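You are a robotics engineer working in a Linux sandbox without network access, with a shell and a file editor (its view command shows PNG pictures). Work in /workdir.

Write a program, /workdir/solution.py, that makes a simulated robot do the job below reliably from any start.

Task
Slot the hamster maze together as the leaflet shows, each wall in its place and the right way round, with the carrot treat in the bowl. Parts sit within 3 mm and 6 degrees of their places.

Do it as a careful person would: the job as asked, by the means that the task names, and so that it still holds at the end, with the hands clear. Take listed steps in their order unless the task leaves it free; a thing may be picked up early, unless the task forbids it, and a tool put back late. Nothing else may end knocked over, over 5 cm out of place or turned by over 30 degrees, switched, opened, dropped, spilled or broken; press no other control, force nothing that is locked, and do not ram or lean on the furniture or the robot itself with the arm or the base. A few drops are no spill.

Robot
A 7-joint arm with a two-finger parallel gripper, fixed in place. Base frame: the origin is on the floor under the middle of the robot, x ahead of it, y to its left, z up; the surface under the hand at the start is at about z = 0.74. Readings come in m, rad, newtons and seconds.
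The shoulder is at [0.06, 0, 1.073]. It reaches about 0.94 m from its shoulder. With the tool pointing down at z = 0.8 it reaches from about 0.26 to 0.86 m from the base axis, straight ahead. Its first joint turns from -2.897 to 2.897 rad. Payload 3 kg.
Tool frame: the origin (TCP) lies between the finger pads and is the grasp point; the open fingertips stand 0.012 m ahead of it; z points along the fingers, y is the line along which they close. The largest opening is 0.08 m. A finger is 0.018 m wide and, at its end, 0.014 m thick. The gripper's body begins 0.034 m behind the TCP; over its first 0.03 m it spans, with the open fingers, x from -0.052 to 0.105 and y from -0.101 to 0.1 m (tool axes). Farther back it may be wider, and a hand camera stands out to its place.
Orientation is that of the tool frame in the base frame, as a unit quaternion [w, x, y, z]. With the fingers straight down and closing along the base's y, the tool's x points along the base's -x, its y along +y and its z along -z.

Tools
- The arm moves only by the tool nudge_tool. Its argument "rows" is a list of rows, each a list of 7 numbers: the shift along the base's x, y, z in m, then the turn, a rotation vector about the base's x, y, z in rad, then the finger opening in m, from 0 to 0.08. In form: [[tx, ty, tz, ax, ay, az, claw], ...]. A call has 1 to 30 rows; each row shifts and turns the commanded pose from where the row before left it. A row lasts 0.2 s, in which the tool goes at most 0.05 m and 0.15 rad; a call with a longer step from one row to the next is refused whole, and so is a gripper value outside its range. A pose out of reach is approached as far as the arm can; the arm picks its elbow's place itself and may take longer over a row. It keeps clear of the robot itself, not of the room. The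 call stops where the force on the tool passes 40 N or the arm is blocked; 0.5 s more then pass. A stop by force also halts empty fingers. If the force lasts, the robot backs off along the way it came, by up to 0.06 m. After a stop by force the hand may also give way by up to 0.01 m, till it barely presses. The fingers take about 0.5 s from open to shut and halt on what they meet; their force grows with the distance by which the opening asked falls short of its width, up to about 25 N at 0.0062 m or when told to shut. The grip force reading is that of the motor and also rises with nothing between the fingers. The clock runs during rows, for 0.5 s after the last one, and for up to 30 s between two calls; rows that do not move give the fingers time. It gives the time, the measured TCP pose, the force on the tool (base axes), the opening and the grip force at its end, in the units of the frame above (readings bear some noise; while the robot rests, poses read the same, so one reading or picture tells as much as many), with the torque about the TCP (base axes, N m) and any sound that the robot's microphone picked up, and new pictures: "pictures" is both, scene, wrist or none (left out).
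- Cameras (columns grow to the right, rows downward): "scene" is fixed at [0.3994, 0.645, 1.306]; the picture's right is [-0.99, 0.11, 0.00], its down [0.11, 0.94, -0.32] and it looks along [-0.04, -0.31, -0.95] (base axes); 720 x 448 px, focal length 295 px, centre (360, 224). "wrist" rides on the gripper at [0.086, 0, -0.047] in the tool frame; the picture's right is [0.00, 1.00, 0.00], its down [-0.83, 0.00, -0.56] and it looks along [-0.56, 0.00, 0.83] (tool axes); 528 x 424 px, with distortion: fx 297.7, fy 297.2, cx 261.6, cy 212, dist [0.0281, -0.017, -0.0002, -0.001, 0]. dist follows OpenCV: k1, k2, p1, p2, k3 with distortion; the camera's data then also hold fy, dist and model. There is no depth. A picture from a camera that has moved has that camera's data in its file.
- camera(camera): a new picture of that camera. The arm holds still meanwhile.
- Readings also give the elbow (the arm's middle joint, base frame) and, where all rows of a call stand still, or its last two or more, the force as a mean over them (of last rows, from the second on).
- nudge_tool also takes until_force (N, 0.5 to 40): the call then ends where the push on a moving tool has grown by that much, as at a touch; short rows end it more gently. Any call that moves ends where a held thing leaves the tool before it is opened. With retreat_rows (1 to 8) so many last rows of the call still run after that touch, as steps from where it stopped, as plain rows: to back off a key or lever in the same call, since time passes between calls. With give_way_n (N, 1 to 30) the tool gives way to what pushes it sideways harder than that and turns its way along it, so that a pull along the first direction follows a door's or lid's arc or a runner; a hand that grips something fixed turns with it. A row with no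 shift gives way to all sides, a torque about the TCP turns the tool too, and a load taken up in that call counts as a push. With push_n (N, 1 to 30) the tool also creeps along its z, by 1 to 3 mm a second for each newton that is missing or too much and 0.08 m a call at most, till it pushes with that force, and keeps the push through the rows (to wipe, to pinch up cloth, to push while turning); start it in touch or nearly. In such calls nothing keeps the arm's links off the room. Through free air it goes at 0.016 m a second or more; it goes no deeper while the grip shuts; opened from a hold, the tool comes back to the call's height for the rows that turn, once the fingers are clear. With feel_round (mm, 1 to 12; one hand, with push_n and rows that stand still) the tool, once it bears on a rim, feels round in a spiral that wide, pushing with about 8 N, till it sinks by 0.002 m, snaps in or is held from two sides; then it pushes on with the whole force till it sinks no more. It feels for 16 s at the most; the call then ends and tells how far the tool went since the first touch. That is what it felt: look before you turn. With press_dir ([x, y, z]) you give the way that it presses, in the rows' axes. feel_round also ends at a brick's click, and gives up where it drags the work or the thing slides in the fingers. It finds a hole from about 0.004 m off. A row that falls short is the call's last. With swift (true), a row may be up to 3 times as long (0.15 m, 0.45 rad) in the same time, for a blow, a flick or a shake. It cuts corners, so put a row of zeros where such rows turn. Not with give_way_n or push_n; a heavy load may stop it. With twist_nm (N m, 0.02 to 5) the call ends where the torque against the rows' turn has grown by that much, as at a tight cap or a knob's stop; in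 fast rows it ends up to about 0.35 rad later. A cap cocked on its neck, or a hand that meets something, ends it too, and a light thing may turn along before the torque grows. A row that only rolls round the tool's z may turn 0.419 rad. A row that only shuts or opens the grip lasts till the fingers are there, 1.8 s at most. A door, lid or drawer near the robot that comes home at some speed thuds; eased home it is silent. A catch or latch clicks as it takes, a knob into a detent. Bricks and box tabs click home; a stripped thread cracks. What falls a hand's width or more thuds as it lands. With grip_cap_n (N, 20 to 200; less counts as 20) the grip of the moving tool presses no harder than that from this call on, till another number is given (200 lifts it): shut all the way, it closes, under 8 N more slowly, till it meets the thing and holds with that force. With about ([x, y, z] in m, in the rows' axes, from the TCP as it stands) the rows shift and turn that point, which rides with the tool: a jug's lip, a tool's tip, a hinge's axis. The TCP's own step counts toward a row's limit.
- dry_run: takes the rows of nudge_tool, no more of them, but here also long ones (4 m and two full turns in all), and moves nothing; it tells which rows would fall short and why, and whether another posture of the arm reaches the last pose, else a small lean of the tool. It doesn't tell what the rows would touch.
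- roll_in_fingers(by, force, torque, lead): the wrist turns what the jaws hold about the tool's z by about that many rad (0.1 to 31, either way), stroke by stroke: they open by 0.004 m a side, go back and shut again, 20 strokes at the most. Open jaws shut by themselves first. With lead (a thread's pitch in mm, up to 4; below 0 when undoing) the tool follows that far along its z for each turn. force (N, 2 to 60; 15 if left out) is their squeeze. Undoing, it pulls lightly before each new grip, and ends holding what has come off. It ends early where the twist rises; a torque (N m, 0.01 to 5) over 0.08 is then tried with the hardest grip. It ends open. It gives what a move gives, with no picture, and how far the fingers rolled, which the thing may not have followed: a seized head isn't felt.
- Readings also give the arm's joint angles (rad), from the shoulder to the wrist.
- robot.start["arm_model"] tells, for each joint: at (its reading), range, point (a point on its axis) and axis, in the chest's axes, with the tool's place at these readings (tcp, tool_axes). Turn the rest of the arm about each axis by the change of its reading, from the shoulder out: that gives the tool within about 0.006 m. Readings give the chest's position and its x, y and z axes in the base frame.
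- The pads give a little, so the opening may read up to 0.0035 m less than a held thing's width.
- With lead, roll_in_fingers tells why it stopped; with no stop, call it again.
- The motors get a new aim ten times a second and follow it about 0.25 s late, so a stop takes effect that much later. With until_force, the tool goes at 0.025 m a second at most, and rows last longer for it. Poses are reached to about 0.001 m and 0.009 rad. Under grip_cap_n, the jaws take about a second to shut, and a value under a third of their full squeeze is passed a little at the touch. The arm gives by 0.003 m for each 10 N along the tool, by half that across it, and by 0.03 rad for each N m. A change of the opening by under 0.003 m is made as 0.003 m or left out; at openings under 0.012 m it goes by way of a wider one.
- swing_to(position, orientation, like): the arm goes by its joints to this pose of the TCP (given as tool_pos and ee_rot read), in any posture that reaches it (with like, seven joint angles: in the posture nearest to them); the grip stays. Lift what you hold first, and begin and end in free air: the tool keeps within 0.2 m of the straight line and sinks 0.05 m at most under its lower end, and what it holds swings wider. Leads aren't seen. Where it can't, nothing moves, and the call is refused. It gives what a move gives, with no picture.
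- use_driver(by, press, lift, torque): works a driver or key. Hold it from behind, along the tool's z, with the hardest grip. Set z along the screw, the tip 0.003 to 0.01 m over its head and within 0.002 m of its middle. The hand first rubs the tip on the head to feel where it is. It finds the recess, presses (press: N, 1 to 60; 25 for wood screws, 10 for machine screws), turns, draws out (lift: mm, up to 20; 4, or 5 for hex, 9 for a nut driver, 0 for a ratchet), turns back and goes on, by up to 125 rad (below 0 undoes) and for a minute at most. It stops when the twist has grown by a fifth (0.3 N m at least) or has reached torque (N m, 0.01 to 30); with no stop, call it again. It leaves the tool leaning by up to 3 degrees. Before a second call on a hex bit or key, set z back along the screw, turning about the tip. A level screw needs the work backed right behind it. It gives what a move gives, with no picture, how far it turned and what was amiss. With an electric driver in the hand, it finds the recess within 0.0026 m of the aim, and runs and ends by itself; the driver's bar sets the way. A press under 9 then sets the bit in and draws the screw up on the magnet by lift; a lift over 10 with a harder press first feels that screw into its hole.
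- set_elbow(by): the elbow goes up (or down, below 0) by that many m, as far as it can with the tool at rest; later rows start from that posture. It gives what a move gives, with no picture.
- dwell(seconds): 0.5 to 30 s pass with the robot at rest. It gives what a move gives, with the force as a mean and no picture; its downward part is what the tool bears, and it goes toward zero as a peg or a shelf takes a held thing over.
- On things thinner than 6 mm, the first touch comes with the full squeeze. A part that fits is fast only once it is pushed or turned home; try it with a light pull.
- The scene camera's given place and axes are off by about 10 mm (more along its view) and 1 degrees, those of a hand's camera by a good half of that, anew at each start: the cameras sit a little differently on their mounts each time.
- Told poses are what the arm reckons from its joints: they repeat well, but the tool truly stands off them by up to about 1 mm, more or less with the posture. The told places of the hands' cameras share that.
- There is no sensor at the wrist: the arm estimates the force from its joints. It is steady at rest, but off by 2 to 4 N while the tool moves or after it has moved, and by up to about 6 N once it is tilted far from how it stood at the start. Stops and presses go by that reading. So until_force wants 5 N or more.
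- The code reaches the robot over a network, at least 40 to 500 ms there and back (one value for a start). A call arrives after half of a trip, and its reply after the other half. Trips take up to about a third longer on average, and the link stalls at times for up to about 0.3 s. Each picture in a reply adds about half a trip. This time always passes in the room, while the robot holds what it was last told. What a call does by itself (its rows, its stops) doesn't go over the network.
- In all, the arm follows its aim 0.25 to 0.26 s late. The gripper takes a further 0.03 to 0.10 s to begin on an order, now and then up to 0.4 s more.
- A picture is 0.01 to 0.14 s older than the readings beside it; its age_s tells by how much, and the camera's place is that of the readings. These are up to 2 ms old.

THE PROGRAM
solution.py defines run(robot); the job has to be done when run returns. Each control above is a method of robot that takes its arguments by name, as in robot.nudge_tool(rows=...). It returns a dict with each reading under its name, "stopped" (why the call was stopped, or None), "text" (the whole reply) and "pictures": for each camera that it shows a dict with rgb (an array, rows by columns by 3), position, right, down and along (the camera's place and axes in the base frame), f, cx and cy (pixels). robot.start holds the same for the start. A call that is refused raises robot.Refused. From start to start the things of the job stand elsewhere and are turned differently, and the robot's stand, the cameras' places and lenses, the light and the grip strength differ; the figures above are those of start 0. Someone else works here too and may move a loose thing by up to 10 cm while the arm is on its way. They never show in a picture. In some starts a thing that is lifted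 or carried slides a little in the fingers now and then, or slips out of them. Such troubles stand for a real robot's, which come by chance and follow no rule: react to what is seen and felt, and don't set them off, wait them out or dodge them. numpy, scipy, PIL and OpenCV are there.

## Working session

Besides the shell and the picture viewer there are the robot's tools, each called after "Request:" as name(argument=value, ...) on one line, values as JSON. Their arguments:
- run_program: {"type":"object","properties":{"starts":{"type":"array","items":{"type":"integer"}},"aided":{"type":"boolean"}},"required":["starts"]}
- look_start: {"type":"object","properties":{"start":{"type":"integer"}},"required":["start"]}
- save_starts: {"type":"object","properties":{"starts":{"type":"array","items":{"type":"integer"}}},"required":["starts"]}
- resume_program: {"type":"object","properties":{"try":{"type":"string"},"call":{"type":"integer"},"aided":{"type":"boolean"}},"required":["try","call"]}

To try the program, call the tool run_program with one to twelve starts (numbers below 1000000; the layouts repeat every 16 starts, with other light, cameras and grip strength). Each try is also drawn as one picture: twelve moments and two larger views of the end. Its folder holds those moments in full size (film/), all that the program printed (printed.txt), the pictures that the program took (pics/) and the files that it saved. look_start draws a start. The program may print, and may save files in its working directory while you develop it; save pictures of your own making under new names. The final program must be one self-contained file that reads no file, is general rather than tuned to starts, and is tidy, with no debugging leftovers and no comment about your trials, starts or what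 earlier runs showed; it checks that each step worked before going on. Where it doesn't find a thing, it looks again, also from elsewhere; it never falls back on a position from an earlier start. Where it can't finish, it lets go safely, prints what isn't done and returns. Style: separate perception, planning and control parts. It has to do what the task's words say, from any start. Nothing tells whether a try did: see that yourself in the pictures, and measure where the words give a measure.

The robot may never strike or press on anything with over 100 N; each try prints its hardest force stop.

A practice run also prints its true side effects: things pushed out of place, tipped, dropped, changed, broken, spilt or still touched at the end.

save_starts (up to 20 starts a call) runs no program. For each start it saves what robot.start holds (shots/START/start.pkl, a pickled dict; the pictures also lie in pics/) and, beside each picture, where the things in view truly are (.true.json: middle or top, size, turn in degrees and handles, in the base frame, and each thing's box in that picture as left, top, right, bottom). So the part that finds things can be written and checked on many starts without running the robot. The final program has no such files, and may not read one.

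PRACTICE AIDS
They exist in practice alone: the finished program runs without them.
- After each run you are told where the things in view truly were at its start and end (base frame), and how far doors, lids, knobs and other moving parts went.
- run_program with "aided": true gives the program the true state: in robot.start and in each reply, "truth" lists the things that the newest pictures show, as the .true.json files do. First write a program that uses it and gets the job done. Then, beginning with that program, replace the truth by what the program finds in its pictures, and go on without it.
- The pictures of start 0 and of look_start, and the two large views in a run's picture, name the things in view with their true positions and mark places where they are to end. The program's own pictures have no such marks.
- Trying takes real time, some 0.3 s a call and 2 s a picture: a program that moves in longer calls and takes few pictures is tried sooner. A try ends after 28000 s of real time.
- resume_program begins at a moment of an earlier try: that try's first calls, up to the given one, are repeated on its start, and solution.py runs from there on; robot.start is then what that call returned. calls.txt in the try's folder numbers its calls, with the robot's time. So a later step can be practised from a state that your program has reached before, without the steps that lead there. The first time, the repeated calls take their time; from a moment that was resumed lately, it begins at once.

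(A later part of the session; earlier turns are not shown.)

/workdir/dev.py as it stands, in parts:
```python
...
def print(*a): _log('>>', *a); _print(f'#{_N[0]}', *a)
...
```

View /workdir/runs/054_start196/film.png

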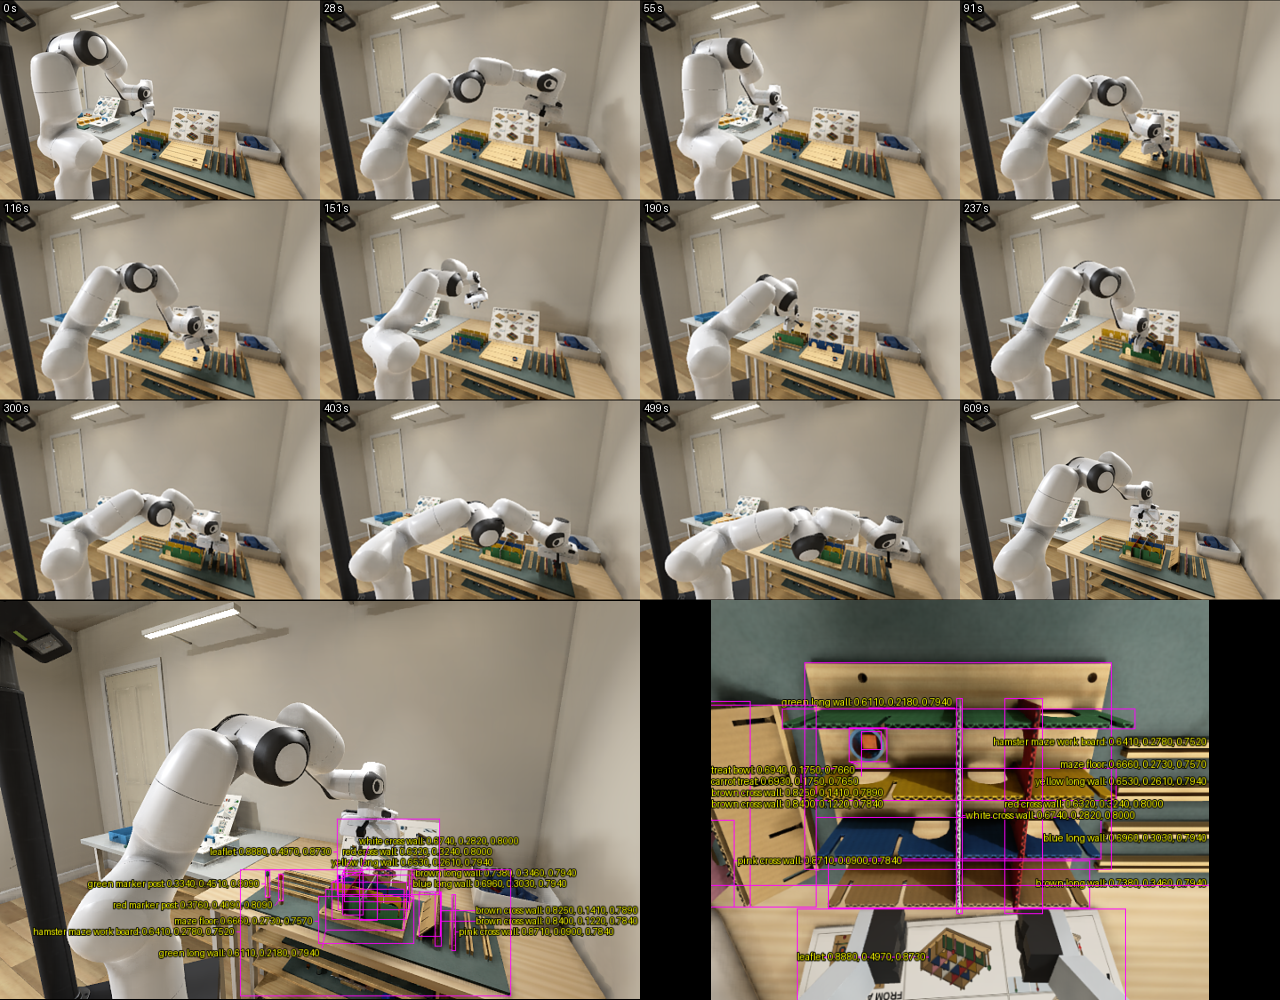

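```bash
cd /workdir; cat src/40_parts.py
```

```text
def hues(rgb):
    """The logarithms of red to green and of blue to green."""
    logs = np.log(np.maximum(rgb, 0) + 4)
    return np.stack([logs[..., 0] - logs[..., 1], logs[..., 2] - logs[..., 1]], axis=-1)


def colour_mask(part, rgb):
    """The pixels that have the colour of a bowl, a carrot or a post's head."""
    rgb = cv2.GaussianBlur(rgb, (0, 0), 1.1)
    red, blue = np.moveaxis(hues(rgb), -1, 0)
    if isinstance(part, Bowl):
        return ndimage.binary_fill_holes((blue - red > 0.33) & (blue > 0.06))
    if isinstance(part, Carrot):
        wood = np.median(rgb[(red > 0) & (red < 0.4) & (np.abs(blue + 0.45) < 0.25)], axis=0)
        glossy = (red > hues(wood)[0] + 0.22) & (blue < -0.7 * red) & (blue > -1.6) & (rgb[..., 0] > 0.6 * wood[0])
        return glossy | (red > 0.6) & (blue < -0.65)
    return (red > 0.9) & (blue > -0.7) if part.colour == "red" else (red < -0.35) & (blue < -0.25)


def ground_spots(part, view):
    """Middles of the coloured patches that may be the bowl or the carrot, the likeliest first."""
    height, area = (BOWL_HEIGHT, 0.001) if isinstance(part, Bowl) else (CARROT_SIDE, 0.0003)
    mask = colour_mask(part, view.picture.rgb)
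    if not mask.any():
        return []
    ground = view.picture.on_level(view.eye, np.argwhere(mask)[:, ::-1], BOARD_Z + height / 2)
    mask[mask] = ~hidden([Box(box.frame, box.half + 0.003) for box in view.blockers], view.eye, ground)
    labels, count = ndimage.label(ndimage.binary_opening(mask, iterations=2))
    found = []
    for label in range(1, count + 1):
        hull = cv2.convexHull(np.argwhere(labels == label)[:, ::-1].astype(np.int32))
        pixels = np.argwhere(cv2.fillConvexPoly(np.zeros(mask.shape, np.uint8), hull, 1))[:, ::-1]
        point = view.picture.on_level(view.eye, pixels.mean(axis=0), BOARD_Z + height / 2)[0]
        point = view.picture.on_level(view.eye, pixels.mean(axis=0), ground_level(point) + height / 2)[0]
        depth = apply(inverse(view.eye), point)[2]
        misfit = abs(np.log(len(pixels) * depth ** 2 / view.picture.focal.prod() / area))
        if misfit < 1.3 and on_table(point):
            found.append((misfit, point))
    return [point for _, point in sorted(found, key=lambda item: item[0])]


def head_spots(post, alike, view, other):
    """Points at which both views show the colour of a post's head, not counting the walls that look `alike`."""
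    def roundness(view):
        mask = colour_mask(post, view.picture.rgb)
        if mask.any():
            mask[mask] = ~hidden(alike, view.eye, view.picture.on_level(view.eye, np.argwhere(mask)[:, ::-1], TABLE_Z))
        return cv2.GaussianBlur(np.float32(mask), (0, 0), 4) - cv2.GaussianBlur(np.float32(mask), (0, 0), 12)

    first, second, found = roundness(view), roundness(other), []
    for row, column in np.argwhere((first == ndimage.maximum_filter(first, 11)) & (first > 0.15)):
        line = np.linspace(*(view.picture.on_level(view.eye, (column, row), z)[0] for z in (TABLE_Z, 0.13)), 150)
        free = view.shows(line) & other.shows(line) & (distance_from(view.blockers, line) > 0.002)
        votes = sample(second, other.picture.project(other.eye, line)[None])[0] * free
        if votes.max() > 0.15 and on_table(line[np.argmax(votes)]):
            found.append((-votes.max() - first[row, column], line[np.argmax(votes)]))
    return [point for _, point in sorted(found, key=lambda item: item[0])]


@dataclass
class Cue:
    """Edges to look for in an image of a view. `outline` gives them for a camera place in the part's frame."""
    view: View
    image: np.ndarray
    outline: Callable
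    contrast: float


def fit_pose(cues, starts, spread, pivot, reaches=(5, 3, 2)):
    """Fits a part's pose to its edges. From each start it may shift and turn about the pivot by about `spread`.

    Returns the best pose and the share of its edges that were found.
    """
    def frame_of(p):
        return start @ pose(p[:3] + pivot, p[3:6]) @ pose(np.negative(pivot))

    def misses(p):
        back = inverse(frame_of(p))
        return np.concatenate([e.misses(back @ cue.view.eye) for e, cue in zip(edges, cues)])

    results = []
    for start in starts:
        fit = np.zeros(6)
        for reach in reaches:
            frame = frame_of(fit)
            edges = [cue.view.edges(cue.image, frame, cue.outline(apply(inverse(frame), cue.view.eye[:3, 3])),
                                    reach, cue.contrast) for cue in cues]
            fit = robust_fit(misses, fit, np.maximum(spread, 1e-7), max(0.25 * reach, 0.5))
        good = np.sum(np.exp(-0.5 * (misses(fit) / 0.7) ** 2))
        results.append((frame_of(fit), good / max(sum(e.sought for e in edges), 20)))
    return max(results, key=lambda result: result[1])


def likeliest(cues, frames, shifts, count):
    """Of all the frames, each moved by all the shifts, those whose outlines lie best on the pictures' edges."""
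    scores = np.zeros((len(frames), len(shifts)))
    for cue in cues:
        picture, eye = cue.view.picture, cue.view.eye
        slopes = [cv2.Sobel(cv2.GaussianBlur(cue.image, (0, 0), 1.3), -1, *way) / 8 for way in ((1, 0), (0, 1))]
        for row, frame in zip(scores, frames):
            outline = cue.outline(apply(inverse(frame), eye[:3, 3])).moved(frame)
            outline = outline.only(cue.view.shows(outline.points))
            if len(outline.points):
                pixels = picture.project(eye, outline.points + shifts[:, None])
                slope = sum(np.atleast_3d(sample(image, pixels)) * normal[:, None]
                            for image, normal in zip(slopes, outline.normals(picture, eye).T))
                slope = slope[..., 0] if cue.image.ndim == 2 else np.linalg.norm(slope, axis=2)
                row += np.tanh(slope / (2 * cue.contrast)).sum(axis=1)
    found = []
    for _ in range(count):
        k, j = np.unravel_index(np.argmax(scores), scores.shape)
        scores[k, np.linalg.norm(shifts - shifts[j], axis=1) < 0.005] = -np.inf
        found.append(shifted(frames[k], shifts[j]))
    return found


AROUND = grid(np.arange(-14, 15, 2), np.arange(-14, 15, 2), (-4, 0, 4)) * MM


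def round_sides(eye, low, high, count):
    """The two lines that bound a round piece, from a (radius, z) to a higher one, as seen from a point."""
    (r0, z0), (r1, z1) = low, high
    facing = unit(eye * (1, 1, 0))
    cos = np.clip((r0 + (r1 - r0) * (eye[2] - z0) / (z1 - z0)) / np.linalg.norm(eye[:2]), -0.9, 0.9)
    outs = [cos * facing + way * np.sqrt(1 - cos ** 2) * np.cross(EZ, facing) for way in (-1, 1)]
    return Outline.join([Outline.line(r0 * out + z0 * EZ, r1 * out + z1 * EZ, -out, count) for out in outs])


def round_end(eye, radius, z, inward, count):
    """The arc that bounds the end of a round piece as seen from a point; the piece lies `inward` along z of it."""
    ring = Outline.circle((0, 0, z), radius, 3 * count, -1)
    return ring.only(ring.toward @ unit(eye * (1, 1, 0)) * np.sign((eye[2] - z) * inward) < -0.5)


def bowl_cues(view):
    def rim(eye):
        if eye[2] < BOWL_HEIGHT:
            return round_end(eye, BOWL_RADIUS, BOWL_HEIGHT, -1, 14)
        top = (0, 0, BOWL_HEIGHT)
        return Outline.join([Outline.circle(top, BOWL_BORE, 40), Outline.circle(top, BOWL_RADIUS, 40, -1)])

    def body(eye):
        return Outline.join([round_end(eye, BOWL_FOOT, 0.0008, 1, 16),
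                             round_sides(eye, (BOWL_FOOT, 0.002), (BOWL_FOOT, 0.010), 6),
                             round_sides(eye, (BOWL_RADIUS, 0.018), (BOWL_RADIUS, 0.026), 4)])

    return [Cue(view, view.picture.rgb @ np.float32([-0.4, 0, 1]), rim, 2.0), Cue(view, view.picture.rgb, body, 4.0)]


def carrot_cues(view):
    def outline(eye):
        half, parts = CARROT_SIDE / 2, []
        for along, a, b in ((EX, EY, EZ), (EY, EZ, EX), (EZ, EX, EY)):
            for one, other in ((a, b), (a, -b), (-a, b), (-a, -b)):
                if (eye @ one > half) != (eye @ other > half):
                    middle = (one + other) * half
                    ends = middle + np.outer((-0.8, 0.8), half * along)
                    parts.append(Outline.line(*ends, -one - other, 7))
        return Outline.join(parts)

    red, green, _ = cv2.split(view.picture.rgb)
    return [Cue(view, np.clip((red - green) / (red + green + 15), 0.05, 0.4), outline, 0.025)]


def post_cues(view):
    def body(eye):
        neck, shoulder = POST_HEAD_SPAN
        return Outline.join([round_sides(eye, (POST_RADIUS, 0.016), (POST_RADIUS, 0.085), 14),
                             round_end(eye, POST_HEAD_RADIUS, neck, 1, 10),
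                             round_sides(eye, (POST_HEAD_RADIUS, neck + MM), (POST_HEAD_RADIUS, shoulder - MM), 3),
                             round_sides(eye, (0.0060, shoulder + 0.003), (0.0027, POST_HEIGHT - 0.001), 5),
                             round_end(eye, 0.002, POST_HEIGHT, -1, 6)])

    def tip(eye):
        return Outline.join([round_end(eye, POST_RADIUS, 0.0013, 1, 12),
                             round_sides(eye, (POST_RADIUS, 0.003), (POST_RADIUS, 0.016), 5)])

    return [Cue(view, view.picture.rgb, body, 4.0), Cue(view, view.picture.rgb @ np.float32([1, 0, -1.5]), tip, 2.0)]


def wall_profile(shape):
    """The straight edges of a wall without its doorways, in the wall's middle plane."""
    half, height, (low, high) = shape.half, shape.height, shape.slot_span
    joints = np.r_[-half, shape.slots, half]
    parts = [Outline.line((side * half, 0, 0.003), (side * half, 0, height - 0.003), -side * EX, 10)
             for side in (-1, 1)]
    parts += [Outline.line((x, 0, low + 0.005), (x, 0, high - 0.005), side * EX, 4)
              for slot in shape.slots for x, side in ((slot - 0.0023, -1), (slot + 0.0023, 1))]
    for left, right in zip(joints[:-1], joints[1:]):
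        count = round((right - left) / 0.012)
        parts.append(Outline.line((left + 0.004, 0, height), (right - 0.004, 0, height), -EZ, count))
    return Outline.join(parts)


def wall_cues(view, shape, profile=None, face=False):
    """A wall's edges: those of its silhouette, or of the `face` that is turned to the camera."""
    profile = profile or wall_profile(shape)

    def outline(eye):
        cut_hidden = face | (np.sum((eye - profile.points) * profile.toward, axis=1) > 0)
        to_face = np.outer((cut_hidden - 0.5) * np.sign(eye[1]) * THICKNESS, EY)
        return Outline(profile.points + to_face, profile.along, profile.toward)

    return [Cue(view, view.picture.rgb, outline, 5.0)]


def cues_of(part, views):
    if isinstance(part, Wall):
        return [cue for view in views for cue in wall_cues(view, part.shape)]
    return [cue for view in views for cue in {Bowl: bowl_cues, Carrot: carrot_cues, Post: post_cues}[type(part)](view)]


def locate_bowl(bowl, views, middle):
    """The bowl near a point. It may stand askew, as over the board's edge, or lie on its side."""
    def best(leans):
        starts = likeliest(cues, [pose(middle, lean) @ pose(-bowl.middle) for lean in leans], AROUND, 8)
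        return fit_pose(cues, starts, (0.005, 0.005, 0.004, 0.2, 0.2, 0), bowl.middle)

    cues, ways = cues_of(bowl, views), compass(24)
    frame, share = best([0 * EX, *25 * DEG * ways[::3]])
    if share < 0.55:
        frame, share = max((frame, share), best([np.pi * EX, *90 * DEG * ways]), key=lambda result: result[1])
    level = ground_level(frame[:3, 3])
    if tilt(frame) < 8 * DEG and abs(frame[2, 3] - level) < 0.004:
        rim = apply(frame, (0, 0, BOWL_HEIGHT))
        return fit_pose(cues, [pose((*rim[:2], level))], (0.003, 0.003, 0.0002, 0, 0, 0), bowl.middle, (3, 2))
    return axis_frame(frame[:3, 3], frame[:3, 2]), share


def locate_carrot(carrot, views, middle):
    """The carrot near a point: flat on the ground, unless it fits much better askew."""
    cues, turns = cues_of(carrot, views), np.outer((0, 22, 45, 67), EZ) * DEG
    starts = likeliest(cues, [pose(middle, turn) for turn in turns], AROUND, 4)
    free = fit_pose(cues, starts, (0.004, 0.004, 0.004, 0.2, 0.2, 0.4), carrot.middle)
    middle = np.r_[free[0][:2, 3], ground_level(free[0][:3, 3]) + CARROT_SIDE / 2]
    flat = fit_pose(cues, [pose(middle, turn) for turn in turns], (0.004, 0.004, 0.0005, 0, 0, 0.4), carrot.middle)
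    return flat if flat[1] > 0.75 * free[1] else free


def locate_post(post, views, head):
    """A post whose head is near a point. It may stand, lean or lie; its shaft shows as a bar leading off the head."""
    ways = np.vstack([Outline.circle(np.sin(rise) * EZ, np.cos(rise), int(180 * np.cos(rise)) + 1).points
                      for rise in np.arange(-90, 21, 2) * DEG])
    shafts = head + ways[:, None] * np.linspace(0.018, 0.1, 21)[:, None]
    room = distance_from(views[0].blockers + fixed_boxes(), shafts)
    rests = (room[:, :-4].min(axis=1) > 0) & (room[:, 8:].min(axis=1) < 0.01) & (shafts[:, -1, 2] > TABLE_Z - 0.004)
    ways, shafts = ways[rests], shafts[rests]
    if not rests.any():
        return pose(head), 0.0
    scores = np.zeros(len(ways))
    for view in views:
        image = cv2.GaussianBlur(np.log(view.picture.rgb + 10), (0, 0), 1.5)
        aside = 1.8 * POST_RADIUS * unit(np.cross(ways[:, None], shafts - view.eye[:3, 3]))
        left, middle, right = (sample(image, view.picture.project(view.eye, shafts + k * aside)) for k in (-1, 0, 1))
        contrast = np.minimum(np.linalg.norm(middle - left, axis=2), np.linalg.norm(middle - right, axis=2))
        woody = np.exp(-0.5 * np.sum(((middle[..., ::2] - middle[..., 1:2] - SHAFT_HUE) / (0.25, 0.45)) ** 2, axis=2))
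        scores += np.sum(np.where(view.shows(shafts), np.tanh(contrast / 0.3) * woody, 0.4), axis=1)
    starts, pivot = [], POST_HEAD_Z * EZ
    for _ in range(8):
        way = ways[np.argmax(scores)]
        scores[ways @ way > np.cos(5 * DEG)] = 0
        starts.append(axis_frame(head, -way) @ pose(-pivot))
    frame, share = fit_pose(cues_of(post, views), starts, (0.004, 0.004, 0.004, 0.05, 0.05, 0), pivot, (6, 3, 2))
    return axis_frame(frame[:3, 3], frame[:3, 2]), share


def confirm(part, views, frame):
    """A part at a pose where it was left. A post may also lean, and a bowl may have stuck a little above it."""
    cues = cues_of(part, views)
    if isinstance(part, Wall):
        return fit_pose(cues, [frame], (0.001, 0.0005, 0.0003, 0.02, 0.002, 0.002), np.zeros(3), (2, 2))
    step, rises, play = (0.5, [0], 0.0005) if isinstance(part, Post) else (1, range(0, 14, 2), 0.003)
    leaning = [frame @ pose(rotvec=lean * step * DEG) for lean in grid(*[np.arange(-4 / step, 4.1 / step)] * 2, [0])]
    starts = [frame] + likeliest(cues, leaning, np.outer(rises, MM * EZ), 4)
    return fit_pose(cues, starts, (play, play, play, 0.03, 0.03, 0), np.zeros(3))


def carrot_in_bowl(carrot, view, bowl):
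    """Whether enough orange shows in the mouth of the bowl."""
    mouth = np.vstack([Outline.circle(BOWL_HEIGHT * EZ, radius, count).points
                       for radius, count in ((0.003, 6), (0.007, 14), (0.011, 22))])
    pixels = view.picture.project(view.eye, apply(bowl, mouth))
    return sample(colour_mask(carrot, view.picture.rgb).astype(np.float32), pixels[None]).mean() > 0.1


def face_points(frame, eye, xs, zs):
    """Points on the face of a wall that is turned to the camera."""
    side = np.sign(apply(inverse(frame), eye[:3, 3])[1]) * (THICKNESS / 2 + 1e-4)
    return apply(frame, np.stack(np.meshgrid(xs, side, zs), axis=-1).reshape(-1, 3))


def wall_colour(view, shape, frame):
    xs = np.add.outer(shape.bays, (-0.015, -0.005, 0.005, 0.015)).ravel()
    points = face_points(frame, view.eye, xs, shape.height - np.array([0.008, 0.013]))
    return hues(np.median(view.colours(points), axis=0))


def right_way_round(wall, view, frame):
    """The wall's pose, or that pose turned end for end, whichever puts its doorways where they show."""
    shape, marks = wall.shape, []
    for bay in shape.bays:
        z = shape.door_height - np.array([0.005, 0.008, 0.011])
        door, card = (np.log(np.maximum(view.colours(face_points(frame, view.eye, bay + np.array(xs), z)), 0) + 4)
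                      for xs in ((-0.006, 0.0, 0.006), (-0.024, 0.024)))
        change = np.median(door, axis=0) - np.median(card, axis=0)
        marks.append(np.linalg.norm(change - 0.7 * change.mean()))
    turned_round = np.dot(marks, wall.doors[::-1]) > np.dot(marks, wall.doors) + 0.15
    return frame @ pose(rotvec=np.pi * EZ) if turned_round else frame


def place_in_slot(views, shape, slot):
    """Finds how far along its slot a racked wall stands, by its ends and slits."""
    profile = wall_profile(shape)
    profile = profile.only((profile.along[:, 2] > 0.5) & (profile.points[:, 2] > RAIL_Z - BOARD_Z))
    starts = [slot @ pose(shift * MM * EX) for shift in range(-36, 37, 6)]
    found, _ = fit_pose([cue for view in views for cue in wall_cues(view, shape, profile)], starts,
                        (0.005, 0.0003, 0, 0.01, 0, 0), np.zeros(3), (4, 2))
    return slot @ pose((inverse(slot) @ found)[0, 3] * EX)


def still_there(wall, views, before):
    """Whether the band above a wall's doorways looks as in the earlier views, at the place the wall came from."""
    shape, changes = wall.shape, []
    for view, then in zip(views, before):
        points = face_points(wall.rest, view.eye, np.add.outer(shape.bays, np.arange(-0.024, 0.025, 0.004)).ravel(),
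                             np.linspace(shape.door_height + 0.004, shape.height - 0.004, 6))
        now, earlier = (np.log(np.maximum(each.colours(points), 0) + 10) - np.log(np.median(each.picture.rgb) + 10)
                        for each in (view, then))
        changes += list(np.abs(now - earlier).max(axis=1)[view.shows(points) & then.shows(points)])
    return np.sum(np.array(changes) < 0.2) > 0.4 * len(changes)


def new_paint(wall, view, before):
    """For each pixel, how much it looks like a wall's paint and unlike the same place in an earlier view (0 to 1).

    Where a brown or white wall stood then, a change tells little, as wood and paper look much the same.
    """
    now, then = (cv2.GaussianBlur(each.picture.rgb, (0, 0), 1.2) for each in (view, before))
    ground = view.picture.on_level(view.eye, view.picture.pixels, 0.0).reshape(now.shape)
    change = np.log(now + 10) - np.log(np.maximum(sample(then, before.picture.project(before.eye, ground)), 0) + 10)
    change -= np.median(change, axis=(0, 1))
    change = np.tanh((np.linalg.norm(change - 0.7 * change.mean(axis=2, keepdims=True), axis=2) / 0.08) ** 2)
    if wall.colour in ("brown", "white"):
        change[hidden([wall_box(wall.shape, wall.rest, 0.004)], view.eye, ground)] = 0.35
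    paint = np.array(PAINTS[wall.colour])
    misfit = np.min([np.linalg.norm(hues(now) - gloss * paint, axis=2) for gloss in (0.55, 0.8, 1.1)], axis=0)
    return change * np.exp(-(misfit / (0.2 + 0.15 * np.linalg.norm(paint))) ** 4)


def search_wall(wall, views, before):
    """The rough pose of a wall that has come to a new place since two earlier views.

    Poses are drawn at random, and again and again around those whose card covers the new paint best.
    """
    shape, random = wall.shape, np.random.default_rng(0)
    points = grid(np.linspace(-1, 1, 29) * (shape.half + 0.005), [0], np.linspace(-0.005, shape.height + 0.005, 7))
    card = (wall_box(shape, np.eye(4)).distance(points) < 0) & ~wall.in_doorway(points)
    paints, depths = [new_paint(wall, *pair) for pair in zip(views, before)], [view.depths() for view in views]

    def scores(middles, turns):
        places = middles[:, None] + np.einsum("nij,mj->nmi", turns.as_matrix(), points - wall.middle)
        total = -np.sum(card & (places[..., 2] < TABLE_Z), axis=1)
        for view, paint, depth in zip(views, paints, depths):
            pixels = np.clip(view.picture.project(view.eye, places) + 0.5, 0, view.picture.size - 1)
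            column, row = np.moveaxis(np.int32(pixels), -1, 0)
            seen = np.linalg.norm(places - view.eye[:3, 3], axis=2) < depth[row, column] + 0.004
            total = total + np.sum(np.where(card, seen * (paint[row, column] - 0.3), -0.7 * paint[row, column]), axis=1)
        return total

    patches = cv2.GaussianBlur(paints[0], (0, 0), 6).ravel() ** 4
    pixels = views[0].picture.pixels.reshape(-1, 2)[random.choice(len(patches), 12000, p=patches / patches.sum())]
    middles = views[0].picture.on_level(views[0].eye, pixels, random.uniform(TABLE_Z, 0.08, (len(pixels), 1)))
    turns = Rotation.from_euler("xz", random.uniform(-np.pi, np.pi, (len(pixels), 2)))
    for spread in 0.7 ** np.arange(9):
        best = np.argsort(-scores(middles, turns))[:int(20 + 280 * spread)]
        middles, turns = middles[np.resize(best, 4000)], turns[np.resize(best, 4000)]
        noise = spread * random.normal(size=(4000, 6)) * (np.arange(4000) >= len(best))[:, None]
        middles, turns = middles + 0.012 * noise[:, :3], turns * Rotation.from_rotvec(noise[:, 3:] * (0.3, 0.08, 0.08))
    return pose(middles[0], turns[0].as_rotvec()) @ pose(-wall.middle)


def foot_profile(wall):
    """The edges of a wall's feet and doorways."""
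    shape, doors = wall.shape, np.array(wall.shape.bays)[wall.doors]
    feet = np.sort(np.r_[-shape.half, shape.half, np.add.outer(doors, (-DOOR_HALF, DOOR_HALF)).ravel()])
    lines = [Outline.line((left + 0.003, 0, 0), (right - 0.003, 0, 0), EZ, round((right - left) / 0.014))
             for left, right in feet.reshape(-1, 2)]
    lines += [Outline.line((x, 0, 0.003), (x, 0, shape.door_height - 0.02), (-1) ** (k + 1) * EX, 3)
              for k, x in enumerate(feet[1:-1])]
    lines += [Outline.line((x - 0.005, 0, shape.door_height), (x + 0.005, 0, shape.door_height), EZ, 3) for x in doors]
    return Outline.join(lines)


def locate_wall(wall, views, rough):
    """A wall near a rough pose, whichever way up and round it is."""
    shape = wall.shape
    profile = Outline.join([wall_profile(shape), foot_profile(wall)])
    turns = [Rotation.from_euler("xz", turn, degrees=True).as_rotvec()
             for turn in product(np.add.outer((0, 180), range(-24, 25, 6)).ravel(), (0, 180))]
    around = grid(*[np.arange(-6, 7, 3)] * 2, np.arange(-9, 10, 3)) * MM
    lengthwise = np.outer(np.arange(-66, 67, 2), rough[:3, 0]) * MM
    frame, share = rough, 0.0
    for shifts, face in ((around, True), (lengthwise, True), (around, True), (around, False)):
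        cues = [cue for view in views for cue in wall_cues(view, shape, profile, face)]
        starts = likeliest(cues, [frame @ pose(wall.middle, turn) @ pose(-wall.middle) for turn in turns], shifts, 8)
        found = fit_pose(cues, starts, (0.005, 0.005, 0.005, 0.1, 0.03, 0.03), wall.middle)
        frame, share = max((frame, share), found, key=lambda result: result[1])
    return frame, share


def clamped(part, frame):
    """A part's pose in the tool frame as the closing jaws leave it: in their middle, with its y across them."""
    up = unit(frame[:3, 2] * (1, 0, 1))
    across = EY * (np.sign(frame[1, 1]) if isinstance(part, Wall) else 1)
    result = pose(frame[:3, 3] * (1, 0, 1))
    result[:3, :3] = np.array([np.cross(across, up), across, up]).T
    return result


def as_held(part, frame, hold):
    """A part's pose, turned about its own z as `clamped` will turn it for this hold."""
    return frame @ hold @ clamped(part, inverse(hold))


class Held:
    """A part in the fingers. `in_hand` is its pose in the tool frame, `sag` the room it needs below if it slides."""

    def __init__(self, part, in_hand):
        self.part, self.sag = part, part.sag
        self.in_hand = self.gripped = in_hand
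        self.pivot = inverse(self.gripped)[:3, 3]

    def slid(self, along, up, turn):
        return self.gripped @ pose(self.pivot + (along, 0, up), turn * EY) @ pose(-self.pivot)

    def measure(self, view):
        """Brings `in_hand` up to date. Returns False if the part has moved too far to be followed."""
        return True


class HeldRound(Held):
    """Follows a bowl or a post in the fingers by its edges."""

    def measure(self, view):
        def fit(starts, spread):
            return fit_pose(cues, [view.tool @ start for start in starts], spread, self.pivot)

        cues = cues_of(self.part, [view])
        turns = np.arange(-9, 10, 3) if isinstance(self.part, Post) else (-8, 0, 8)
        frame, share = fit([self.gripped], (0.0007, 0.0003, 0.0007, 0.01, 0.01, 0))
        if share < 0.75:
            starts = [self.slid(0, up * MM, turn * DEG) for up in range(-15, 4, 3) for turn in turns]
            moved = fit([self.in_hand] + starts, (0.0015, 0.0003, 0.0015, 0.01, 0.03, 0))
            if moved[1] > share + 0.1:
                frame, share = moved
        if share > 0.3:
            self.in_hand = inverse(view.tool) @ frame
        return True


class HeldWall(Held):
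    """Follows a wall in the fingers by the pattern of its corrugated top edge, which the camera sees from close by."""

    def __init__(self, part, in_hand, view):
        super().__init__(part, in_hand)
        shape = part.shape
        self.camera = inverse(view.tool) @ view.eye
        xs = np.arange(-shape.half + 0.003, shape.half - 0.003, 0.0004)
        self.strip = np.stack(np.meshgrid(xs, np.array([-1.1, 0, 1.1]) * MM, shape.height), axis=-1)[:, :, 0]
        pixels = view.picture.project(self.camera, apply(self.gripped, self.strip))
        keep = view.picture.contains(pixels[1], 6) & (np.abs(xs - self.pivot[0]) > 0.014)
        if shape is LONG:
            keep &= np.min(np.abs(xs[:, None] - shape.slots), axis=1) > 0.006
        self.strip = self.strip[:, keep]
        self.slip = np.zeros(3)
        self.pattern = self.read(view.picture, self.slip[None])[0][0]

    def read(self, picture, slips):
        """The top edge's pattern for each slip (along, up, turn), and where it lies in the picture."""
        x, y, z = np.moveaxis(self.strip - self.pivot, -1, 0)
        along, up, turn = slips.T[..., None, None]
        cos, sin = np.cos(turn), np.sin(turn)
        points = np.stack(np.broadcast_arrays(along + cos * x + sin * z, y, up - sin * x + cos * z), axis=-1)
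        pixels = picture.project(self.camera, apply(self.gripped, points + self.pivot))
        grey = np.log(cv2.GaussianBlur(picture.rgb.sum(axis=2), (0, 0), 1.0) + 20)
        values = sample(grey, pixels.reshape(len(slips), -1, 2)).reshape(pixels.shape[:-1])
        return values - ndimage.gaussian_filter1d(values, 12, axis=2), picture.contains(pixels)

    def likeness(self, picture, slips):
        values, inside = self.read(picture, slips)
        a, b = values * inside, self.pattern * inside
        match = np.sum(a * b, axis=(1, 2)) / np.sqrt(np.sum(a * a, axis=(1, 2)) * np.sum(b * b, axis=(1, 2)) + 1e-9)
        return match * np.minimum(inside.mean(axis=(1, 2)) + 0.25, 1)

    def measure(self, view):
        def best(slips):
            likeness = self.likeness(view.picture, slips)
            score = likeness - np.minimum(0.03 * np.linalg.norm(slips[:, :2], axis=1) / MM, 0.06)
            return slips[np.argmax(score)], likeness[np.argmax(score)]

        slip, likeness = best(np.vstack([grid([0], [0], np.arange(-6, 6, 0.1) * DEG), self.slip]))
        for scale in (0.4, 0.3, 0.3, 0.2, 0.1, 0.05):
            slip, likeness = best(slip + scale * grid(*[np.arange(-2, 3)] * 3) * (MM, MM, DEG))
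        if likeness < 0.75 or np.abs(slip[:2]).max() > 0.002:
            self.sag = 0.12
            return False
        self.slip, self.in_hand = slip, self.slid(*slip)
        return True


def follow(part, view):
    """Begins to follow a part that has just been gripped, as far as the camera can see it.

    A post that is gripped by its neck needs no following, as its head keeps it from sliding.
    """
    in_hand = clamped(part, inverse(view.tool) @ part.frame)
    by_neck = isinstance(part, Post) and view.picture.gap < POST_RADIUS + POST_HEAD_RADIUS
    if by_neck or isinstance(part, Carrot) or not in_sight(part, inverse(in_hand)):
        return Held(part, in_hand)
    return HeldWall(part, in_hand, view) if isinstance(part, Wall) else HeldRound(part, in_hand)


def in_sight(part, hold):
    """Whether the camera has a good view of a wall's top edge or a post's shaft, when the part is held like this."""
    if isinstance(part, Wall):
        return abs(hold[2, 0]) < 5 * DEG and hold[0, 3] * hold[0, 0] < 0.062
    return not isinstance(part, Post) or hold[2, 0] < 5 * DEG
```

```bash
cd /workdir; cat tl.py; cat t_cf2.py | head -40; cat t_sl.py | head -30; ls runs/054_start196/pics | tail -30; python - <<'E'
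from PIL import Image
import glob
def sh(run,ks,out,cols=3):
    fs=sorted(glob.glob(f'runs/{run}/pics/*wrist.png'))
    print(len(fs),fs[:2])
E
```

```text
import pickle,json,glob,time,sys,numpy as np
from sol import *
from PIL import Image
np.set_printoptions(precision=2,suppress=True,linewidth=170)
LAY={0:(-127,-614,-45),1:(-127,-714,-45),2:(-127,-564,-90),3:(-177,-664,-45),4:(-277,-664,-45),5:(-227,-664,-45),6:(-227,-664,-45),7:(-177,-664,-45),8:(-227,-664,-45),9:(-127,-614,-45),10:(-177,-614,-45),11:(-127,-614,-45),12:(-127,-664,-45),13:(-77,-614,-90),14:(-227,-614,-45),15:(-127,-614,-45)}
def trueboard(i):
    x,y,a=LAY[i%16]; return pose((0,0,.765),a*DEG*EZ)@pose((-x*MM,-y*MM,0))
def err(T,ref=np.eye(4)):
    d,r=difference(inverse(ref)@T,np.eye(4)); return np.r_[d*1000,r/DEG]
class Run:
    def __init__(s,name):
        s.dir=glob.glob(f'/workdir/runs/{name}*')[0]; d=pickle.load(open(s.dir+'/log.pkl','rb')); s.log=d['log']
        s.sv=Survey.__new__(Survey); s.sv.floor=np.eye(4); s.sv.skew=np.zeros(3); s.sv.__dict__.update(d['survey']); s.start=int(s.dir.split('start')[-1].split('_')[0])
    def pic(s,k):
        e=s.log[k]; p=dict(list(e['pictures'].values())[0]); p['rgb']=cv2.imdecode(p['rgb'],1); return Picture(p,e['gap'])
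    def parts(s,k):
        P=leaflet_parts()
        for p,(n,f) in zip(P,s.log[k]['frames']): p.frame=f
        return P
    def view(s,k,but=None):
        P=s.parts(k)
        if k>4: s.sv.board=s.log[k].get('board',s.sv.board); s.sv.floor=s.log[k]['floor']
        return s.sv.view(s.pic(k),[b for i,p in enumerate(P) if p.frame is not None and i!=but for b in p.boxes(p.frame)])
    def truth(s,k,name):
        return [dict(t,c=apply(inverse(s.sv.board),t['centre'])*1000) for t in s.log[k]['truth'] or [] if name in t['name']]
def sheet(ims,out='v/a.png',cols=3,scale=1):
    ims=[cv2.resize(np.clip(i,0,255).astype(np.uint8),None,fx=scale,fy=scale,interpolation=cv2.INTER_CUBIC if scale>1 else cv2.INTER_AREA) for i in ims]
    h=max(i.shape[0] for i in ims); w=max(i.shape[1] for i in ims); M=np.zeros((h*(-(-len(ims)//cols)),w*min(cols,len(ims)),3),np.uint8)
    for k,i in enumerate(ims): M[k//cols*h:k//cols*h+i.shape[0],k%cols*w:k%cols*w+i.shape[1]]=i if i.ndim==3 else i[...,None]
    Image.fromarray(M).save(out)
def dots(view,pts,im=None,col=(255,0,255),scale=1):
    im=cv2.resize(view.picture.rgb,None,fx=scale,fy=scale,interpolation=cv2.INTER_CUBIC) if im is None else im
    for x,y in (view.picture.project(view.eye,pts)+.5)*scale-.5:
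        if 0<=x<im.shape[1]-1 and 0<=y<im.shape[0]-1: im[int(round(y)),int(round(x))]=col
    return im
from tl import *
import re
def load(f):
    R=Run.__new__(Run); R.dir=f; d=pickle.load(open(f+'/log.pkl','rb')); R.log=d['log']; R.sv=Survey.__new__(Survey); R.sv.floor=np.eye(4); R.sv.skew=np.zeros(3); R.sv.__dict__.update(d['survey']); return R
if __name__=='__main__':
  for f in sorted(glob.glob('runs/021_start*')):
    txt=open(f+'/log.txt').read(); ms=list(re.finditer(r'confirm pic(\d+) (red|green) post (\S+) c\[(.*?)\]',txt))
    if not ms: continue
    R=load(f)
    for m in ms:
        k=int(m.group(1)); i=11 if m.group(2)=='red' else 12; part=R.parts(k)[i]
        views=[R.sv.sighted(R.view(j,i)) for j in (k-1,k)]; cues=cues_of(part,views); frame=part.home
        leaning=[frame@pose(rotvec=l*DEG) for l in grid(np.arange(-4,4.1,.5),np.arange(-4,4.1,.5),[0])]
        out=[]
        for zs in ([0],range(4,14,2)):
            st=likeliest(cues,leaning,np.outer(zs,MM*EZ),4)
            fr,sh=fit_pose(cues,st,(.0005,.0005,.0005 if zs==[0] else .004,.03,.03,0),np.zeros(3))
            out.append(f"{sh:.2f} {(apply(fr,part.middle)-apply(frame,part.middle))*1000}")
        print(f[-3:],m.group(2)[0],m.group(3),m.group(4)[-6:],'|',*out)
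from t_cf2 import *
def tracker(R,k0,k):
    name,in_hand=R.log[k]['held']; part=[p for p in leaflet_parts() if p.name==name][0]
    return HeldWall(part,in_hand,R.view(k0))
if __name__=='__main__':
  R=load('runs/053_start190'); ims=[]
  for k0,ks in ((41,(42,43)),(68,(69,)),(70,(71,73,74)),(80,(81,82))):
    h=tracker(R,k0,k0+1); ims.append(R.pic(k0).rgb)
    for k in ks:
        p=R.pic(k); G=grid(np.arange(-6,6.1,.5)*MM,np.arange(-10,2.1,1)*MM,np.arange(-6,6.1,1)*DEG); L=h.likeness(p,G)
        T=grid([0],[0],np.arange(-6,6,.1)*DEG); LT=h.likeness(p,T)
        print(k0,k,'zero %.2f'%h.likeness(p,np.zeros((1,3)))[0],'turn %.2f at %.1f'%(LT.max(),T[LT.argmax(),2]/DEG),'best %.2f'%L.max(),G[L.argmax()]/(MM,MM,DEG)); ims.append(p.rgb)
  sheet(ims,cols=4,scale=.8)
314_wrist.json
314_wrist.png
316_wrist.json
316_wrist.png
319_wrist.json
319_wrist.png
321_wrist.json
321_wrist.png
324_wrist.json
324_wrist.png
328_wrist.json
328_wrist.png
330_wrist.json
330_wrist.png
332_wrist.json
332_wrist.png
338_wrist.json
338_wrist.png
344_wrist.json
344_wrist.png
346_wrist.json
346_wrist.png
348_wrist.json
348_wrist.png
350_wrist.json
350_wrist.png
353_wrist.json
353_wrist.png
355_wrist.json
355_wrist.png
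```

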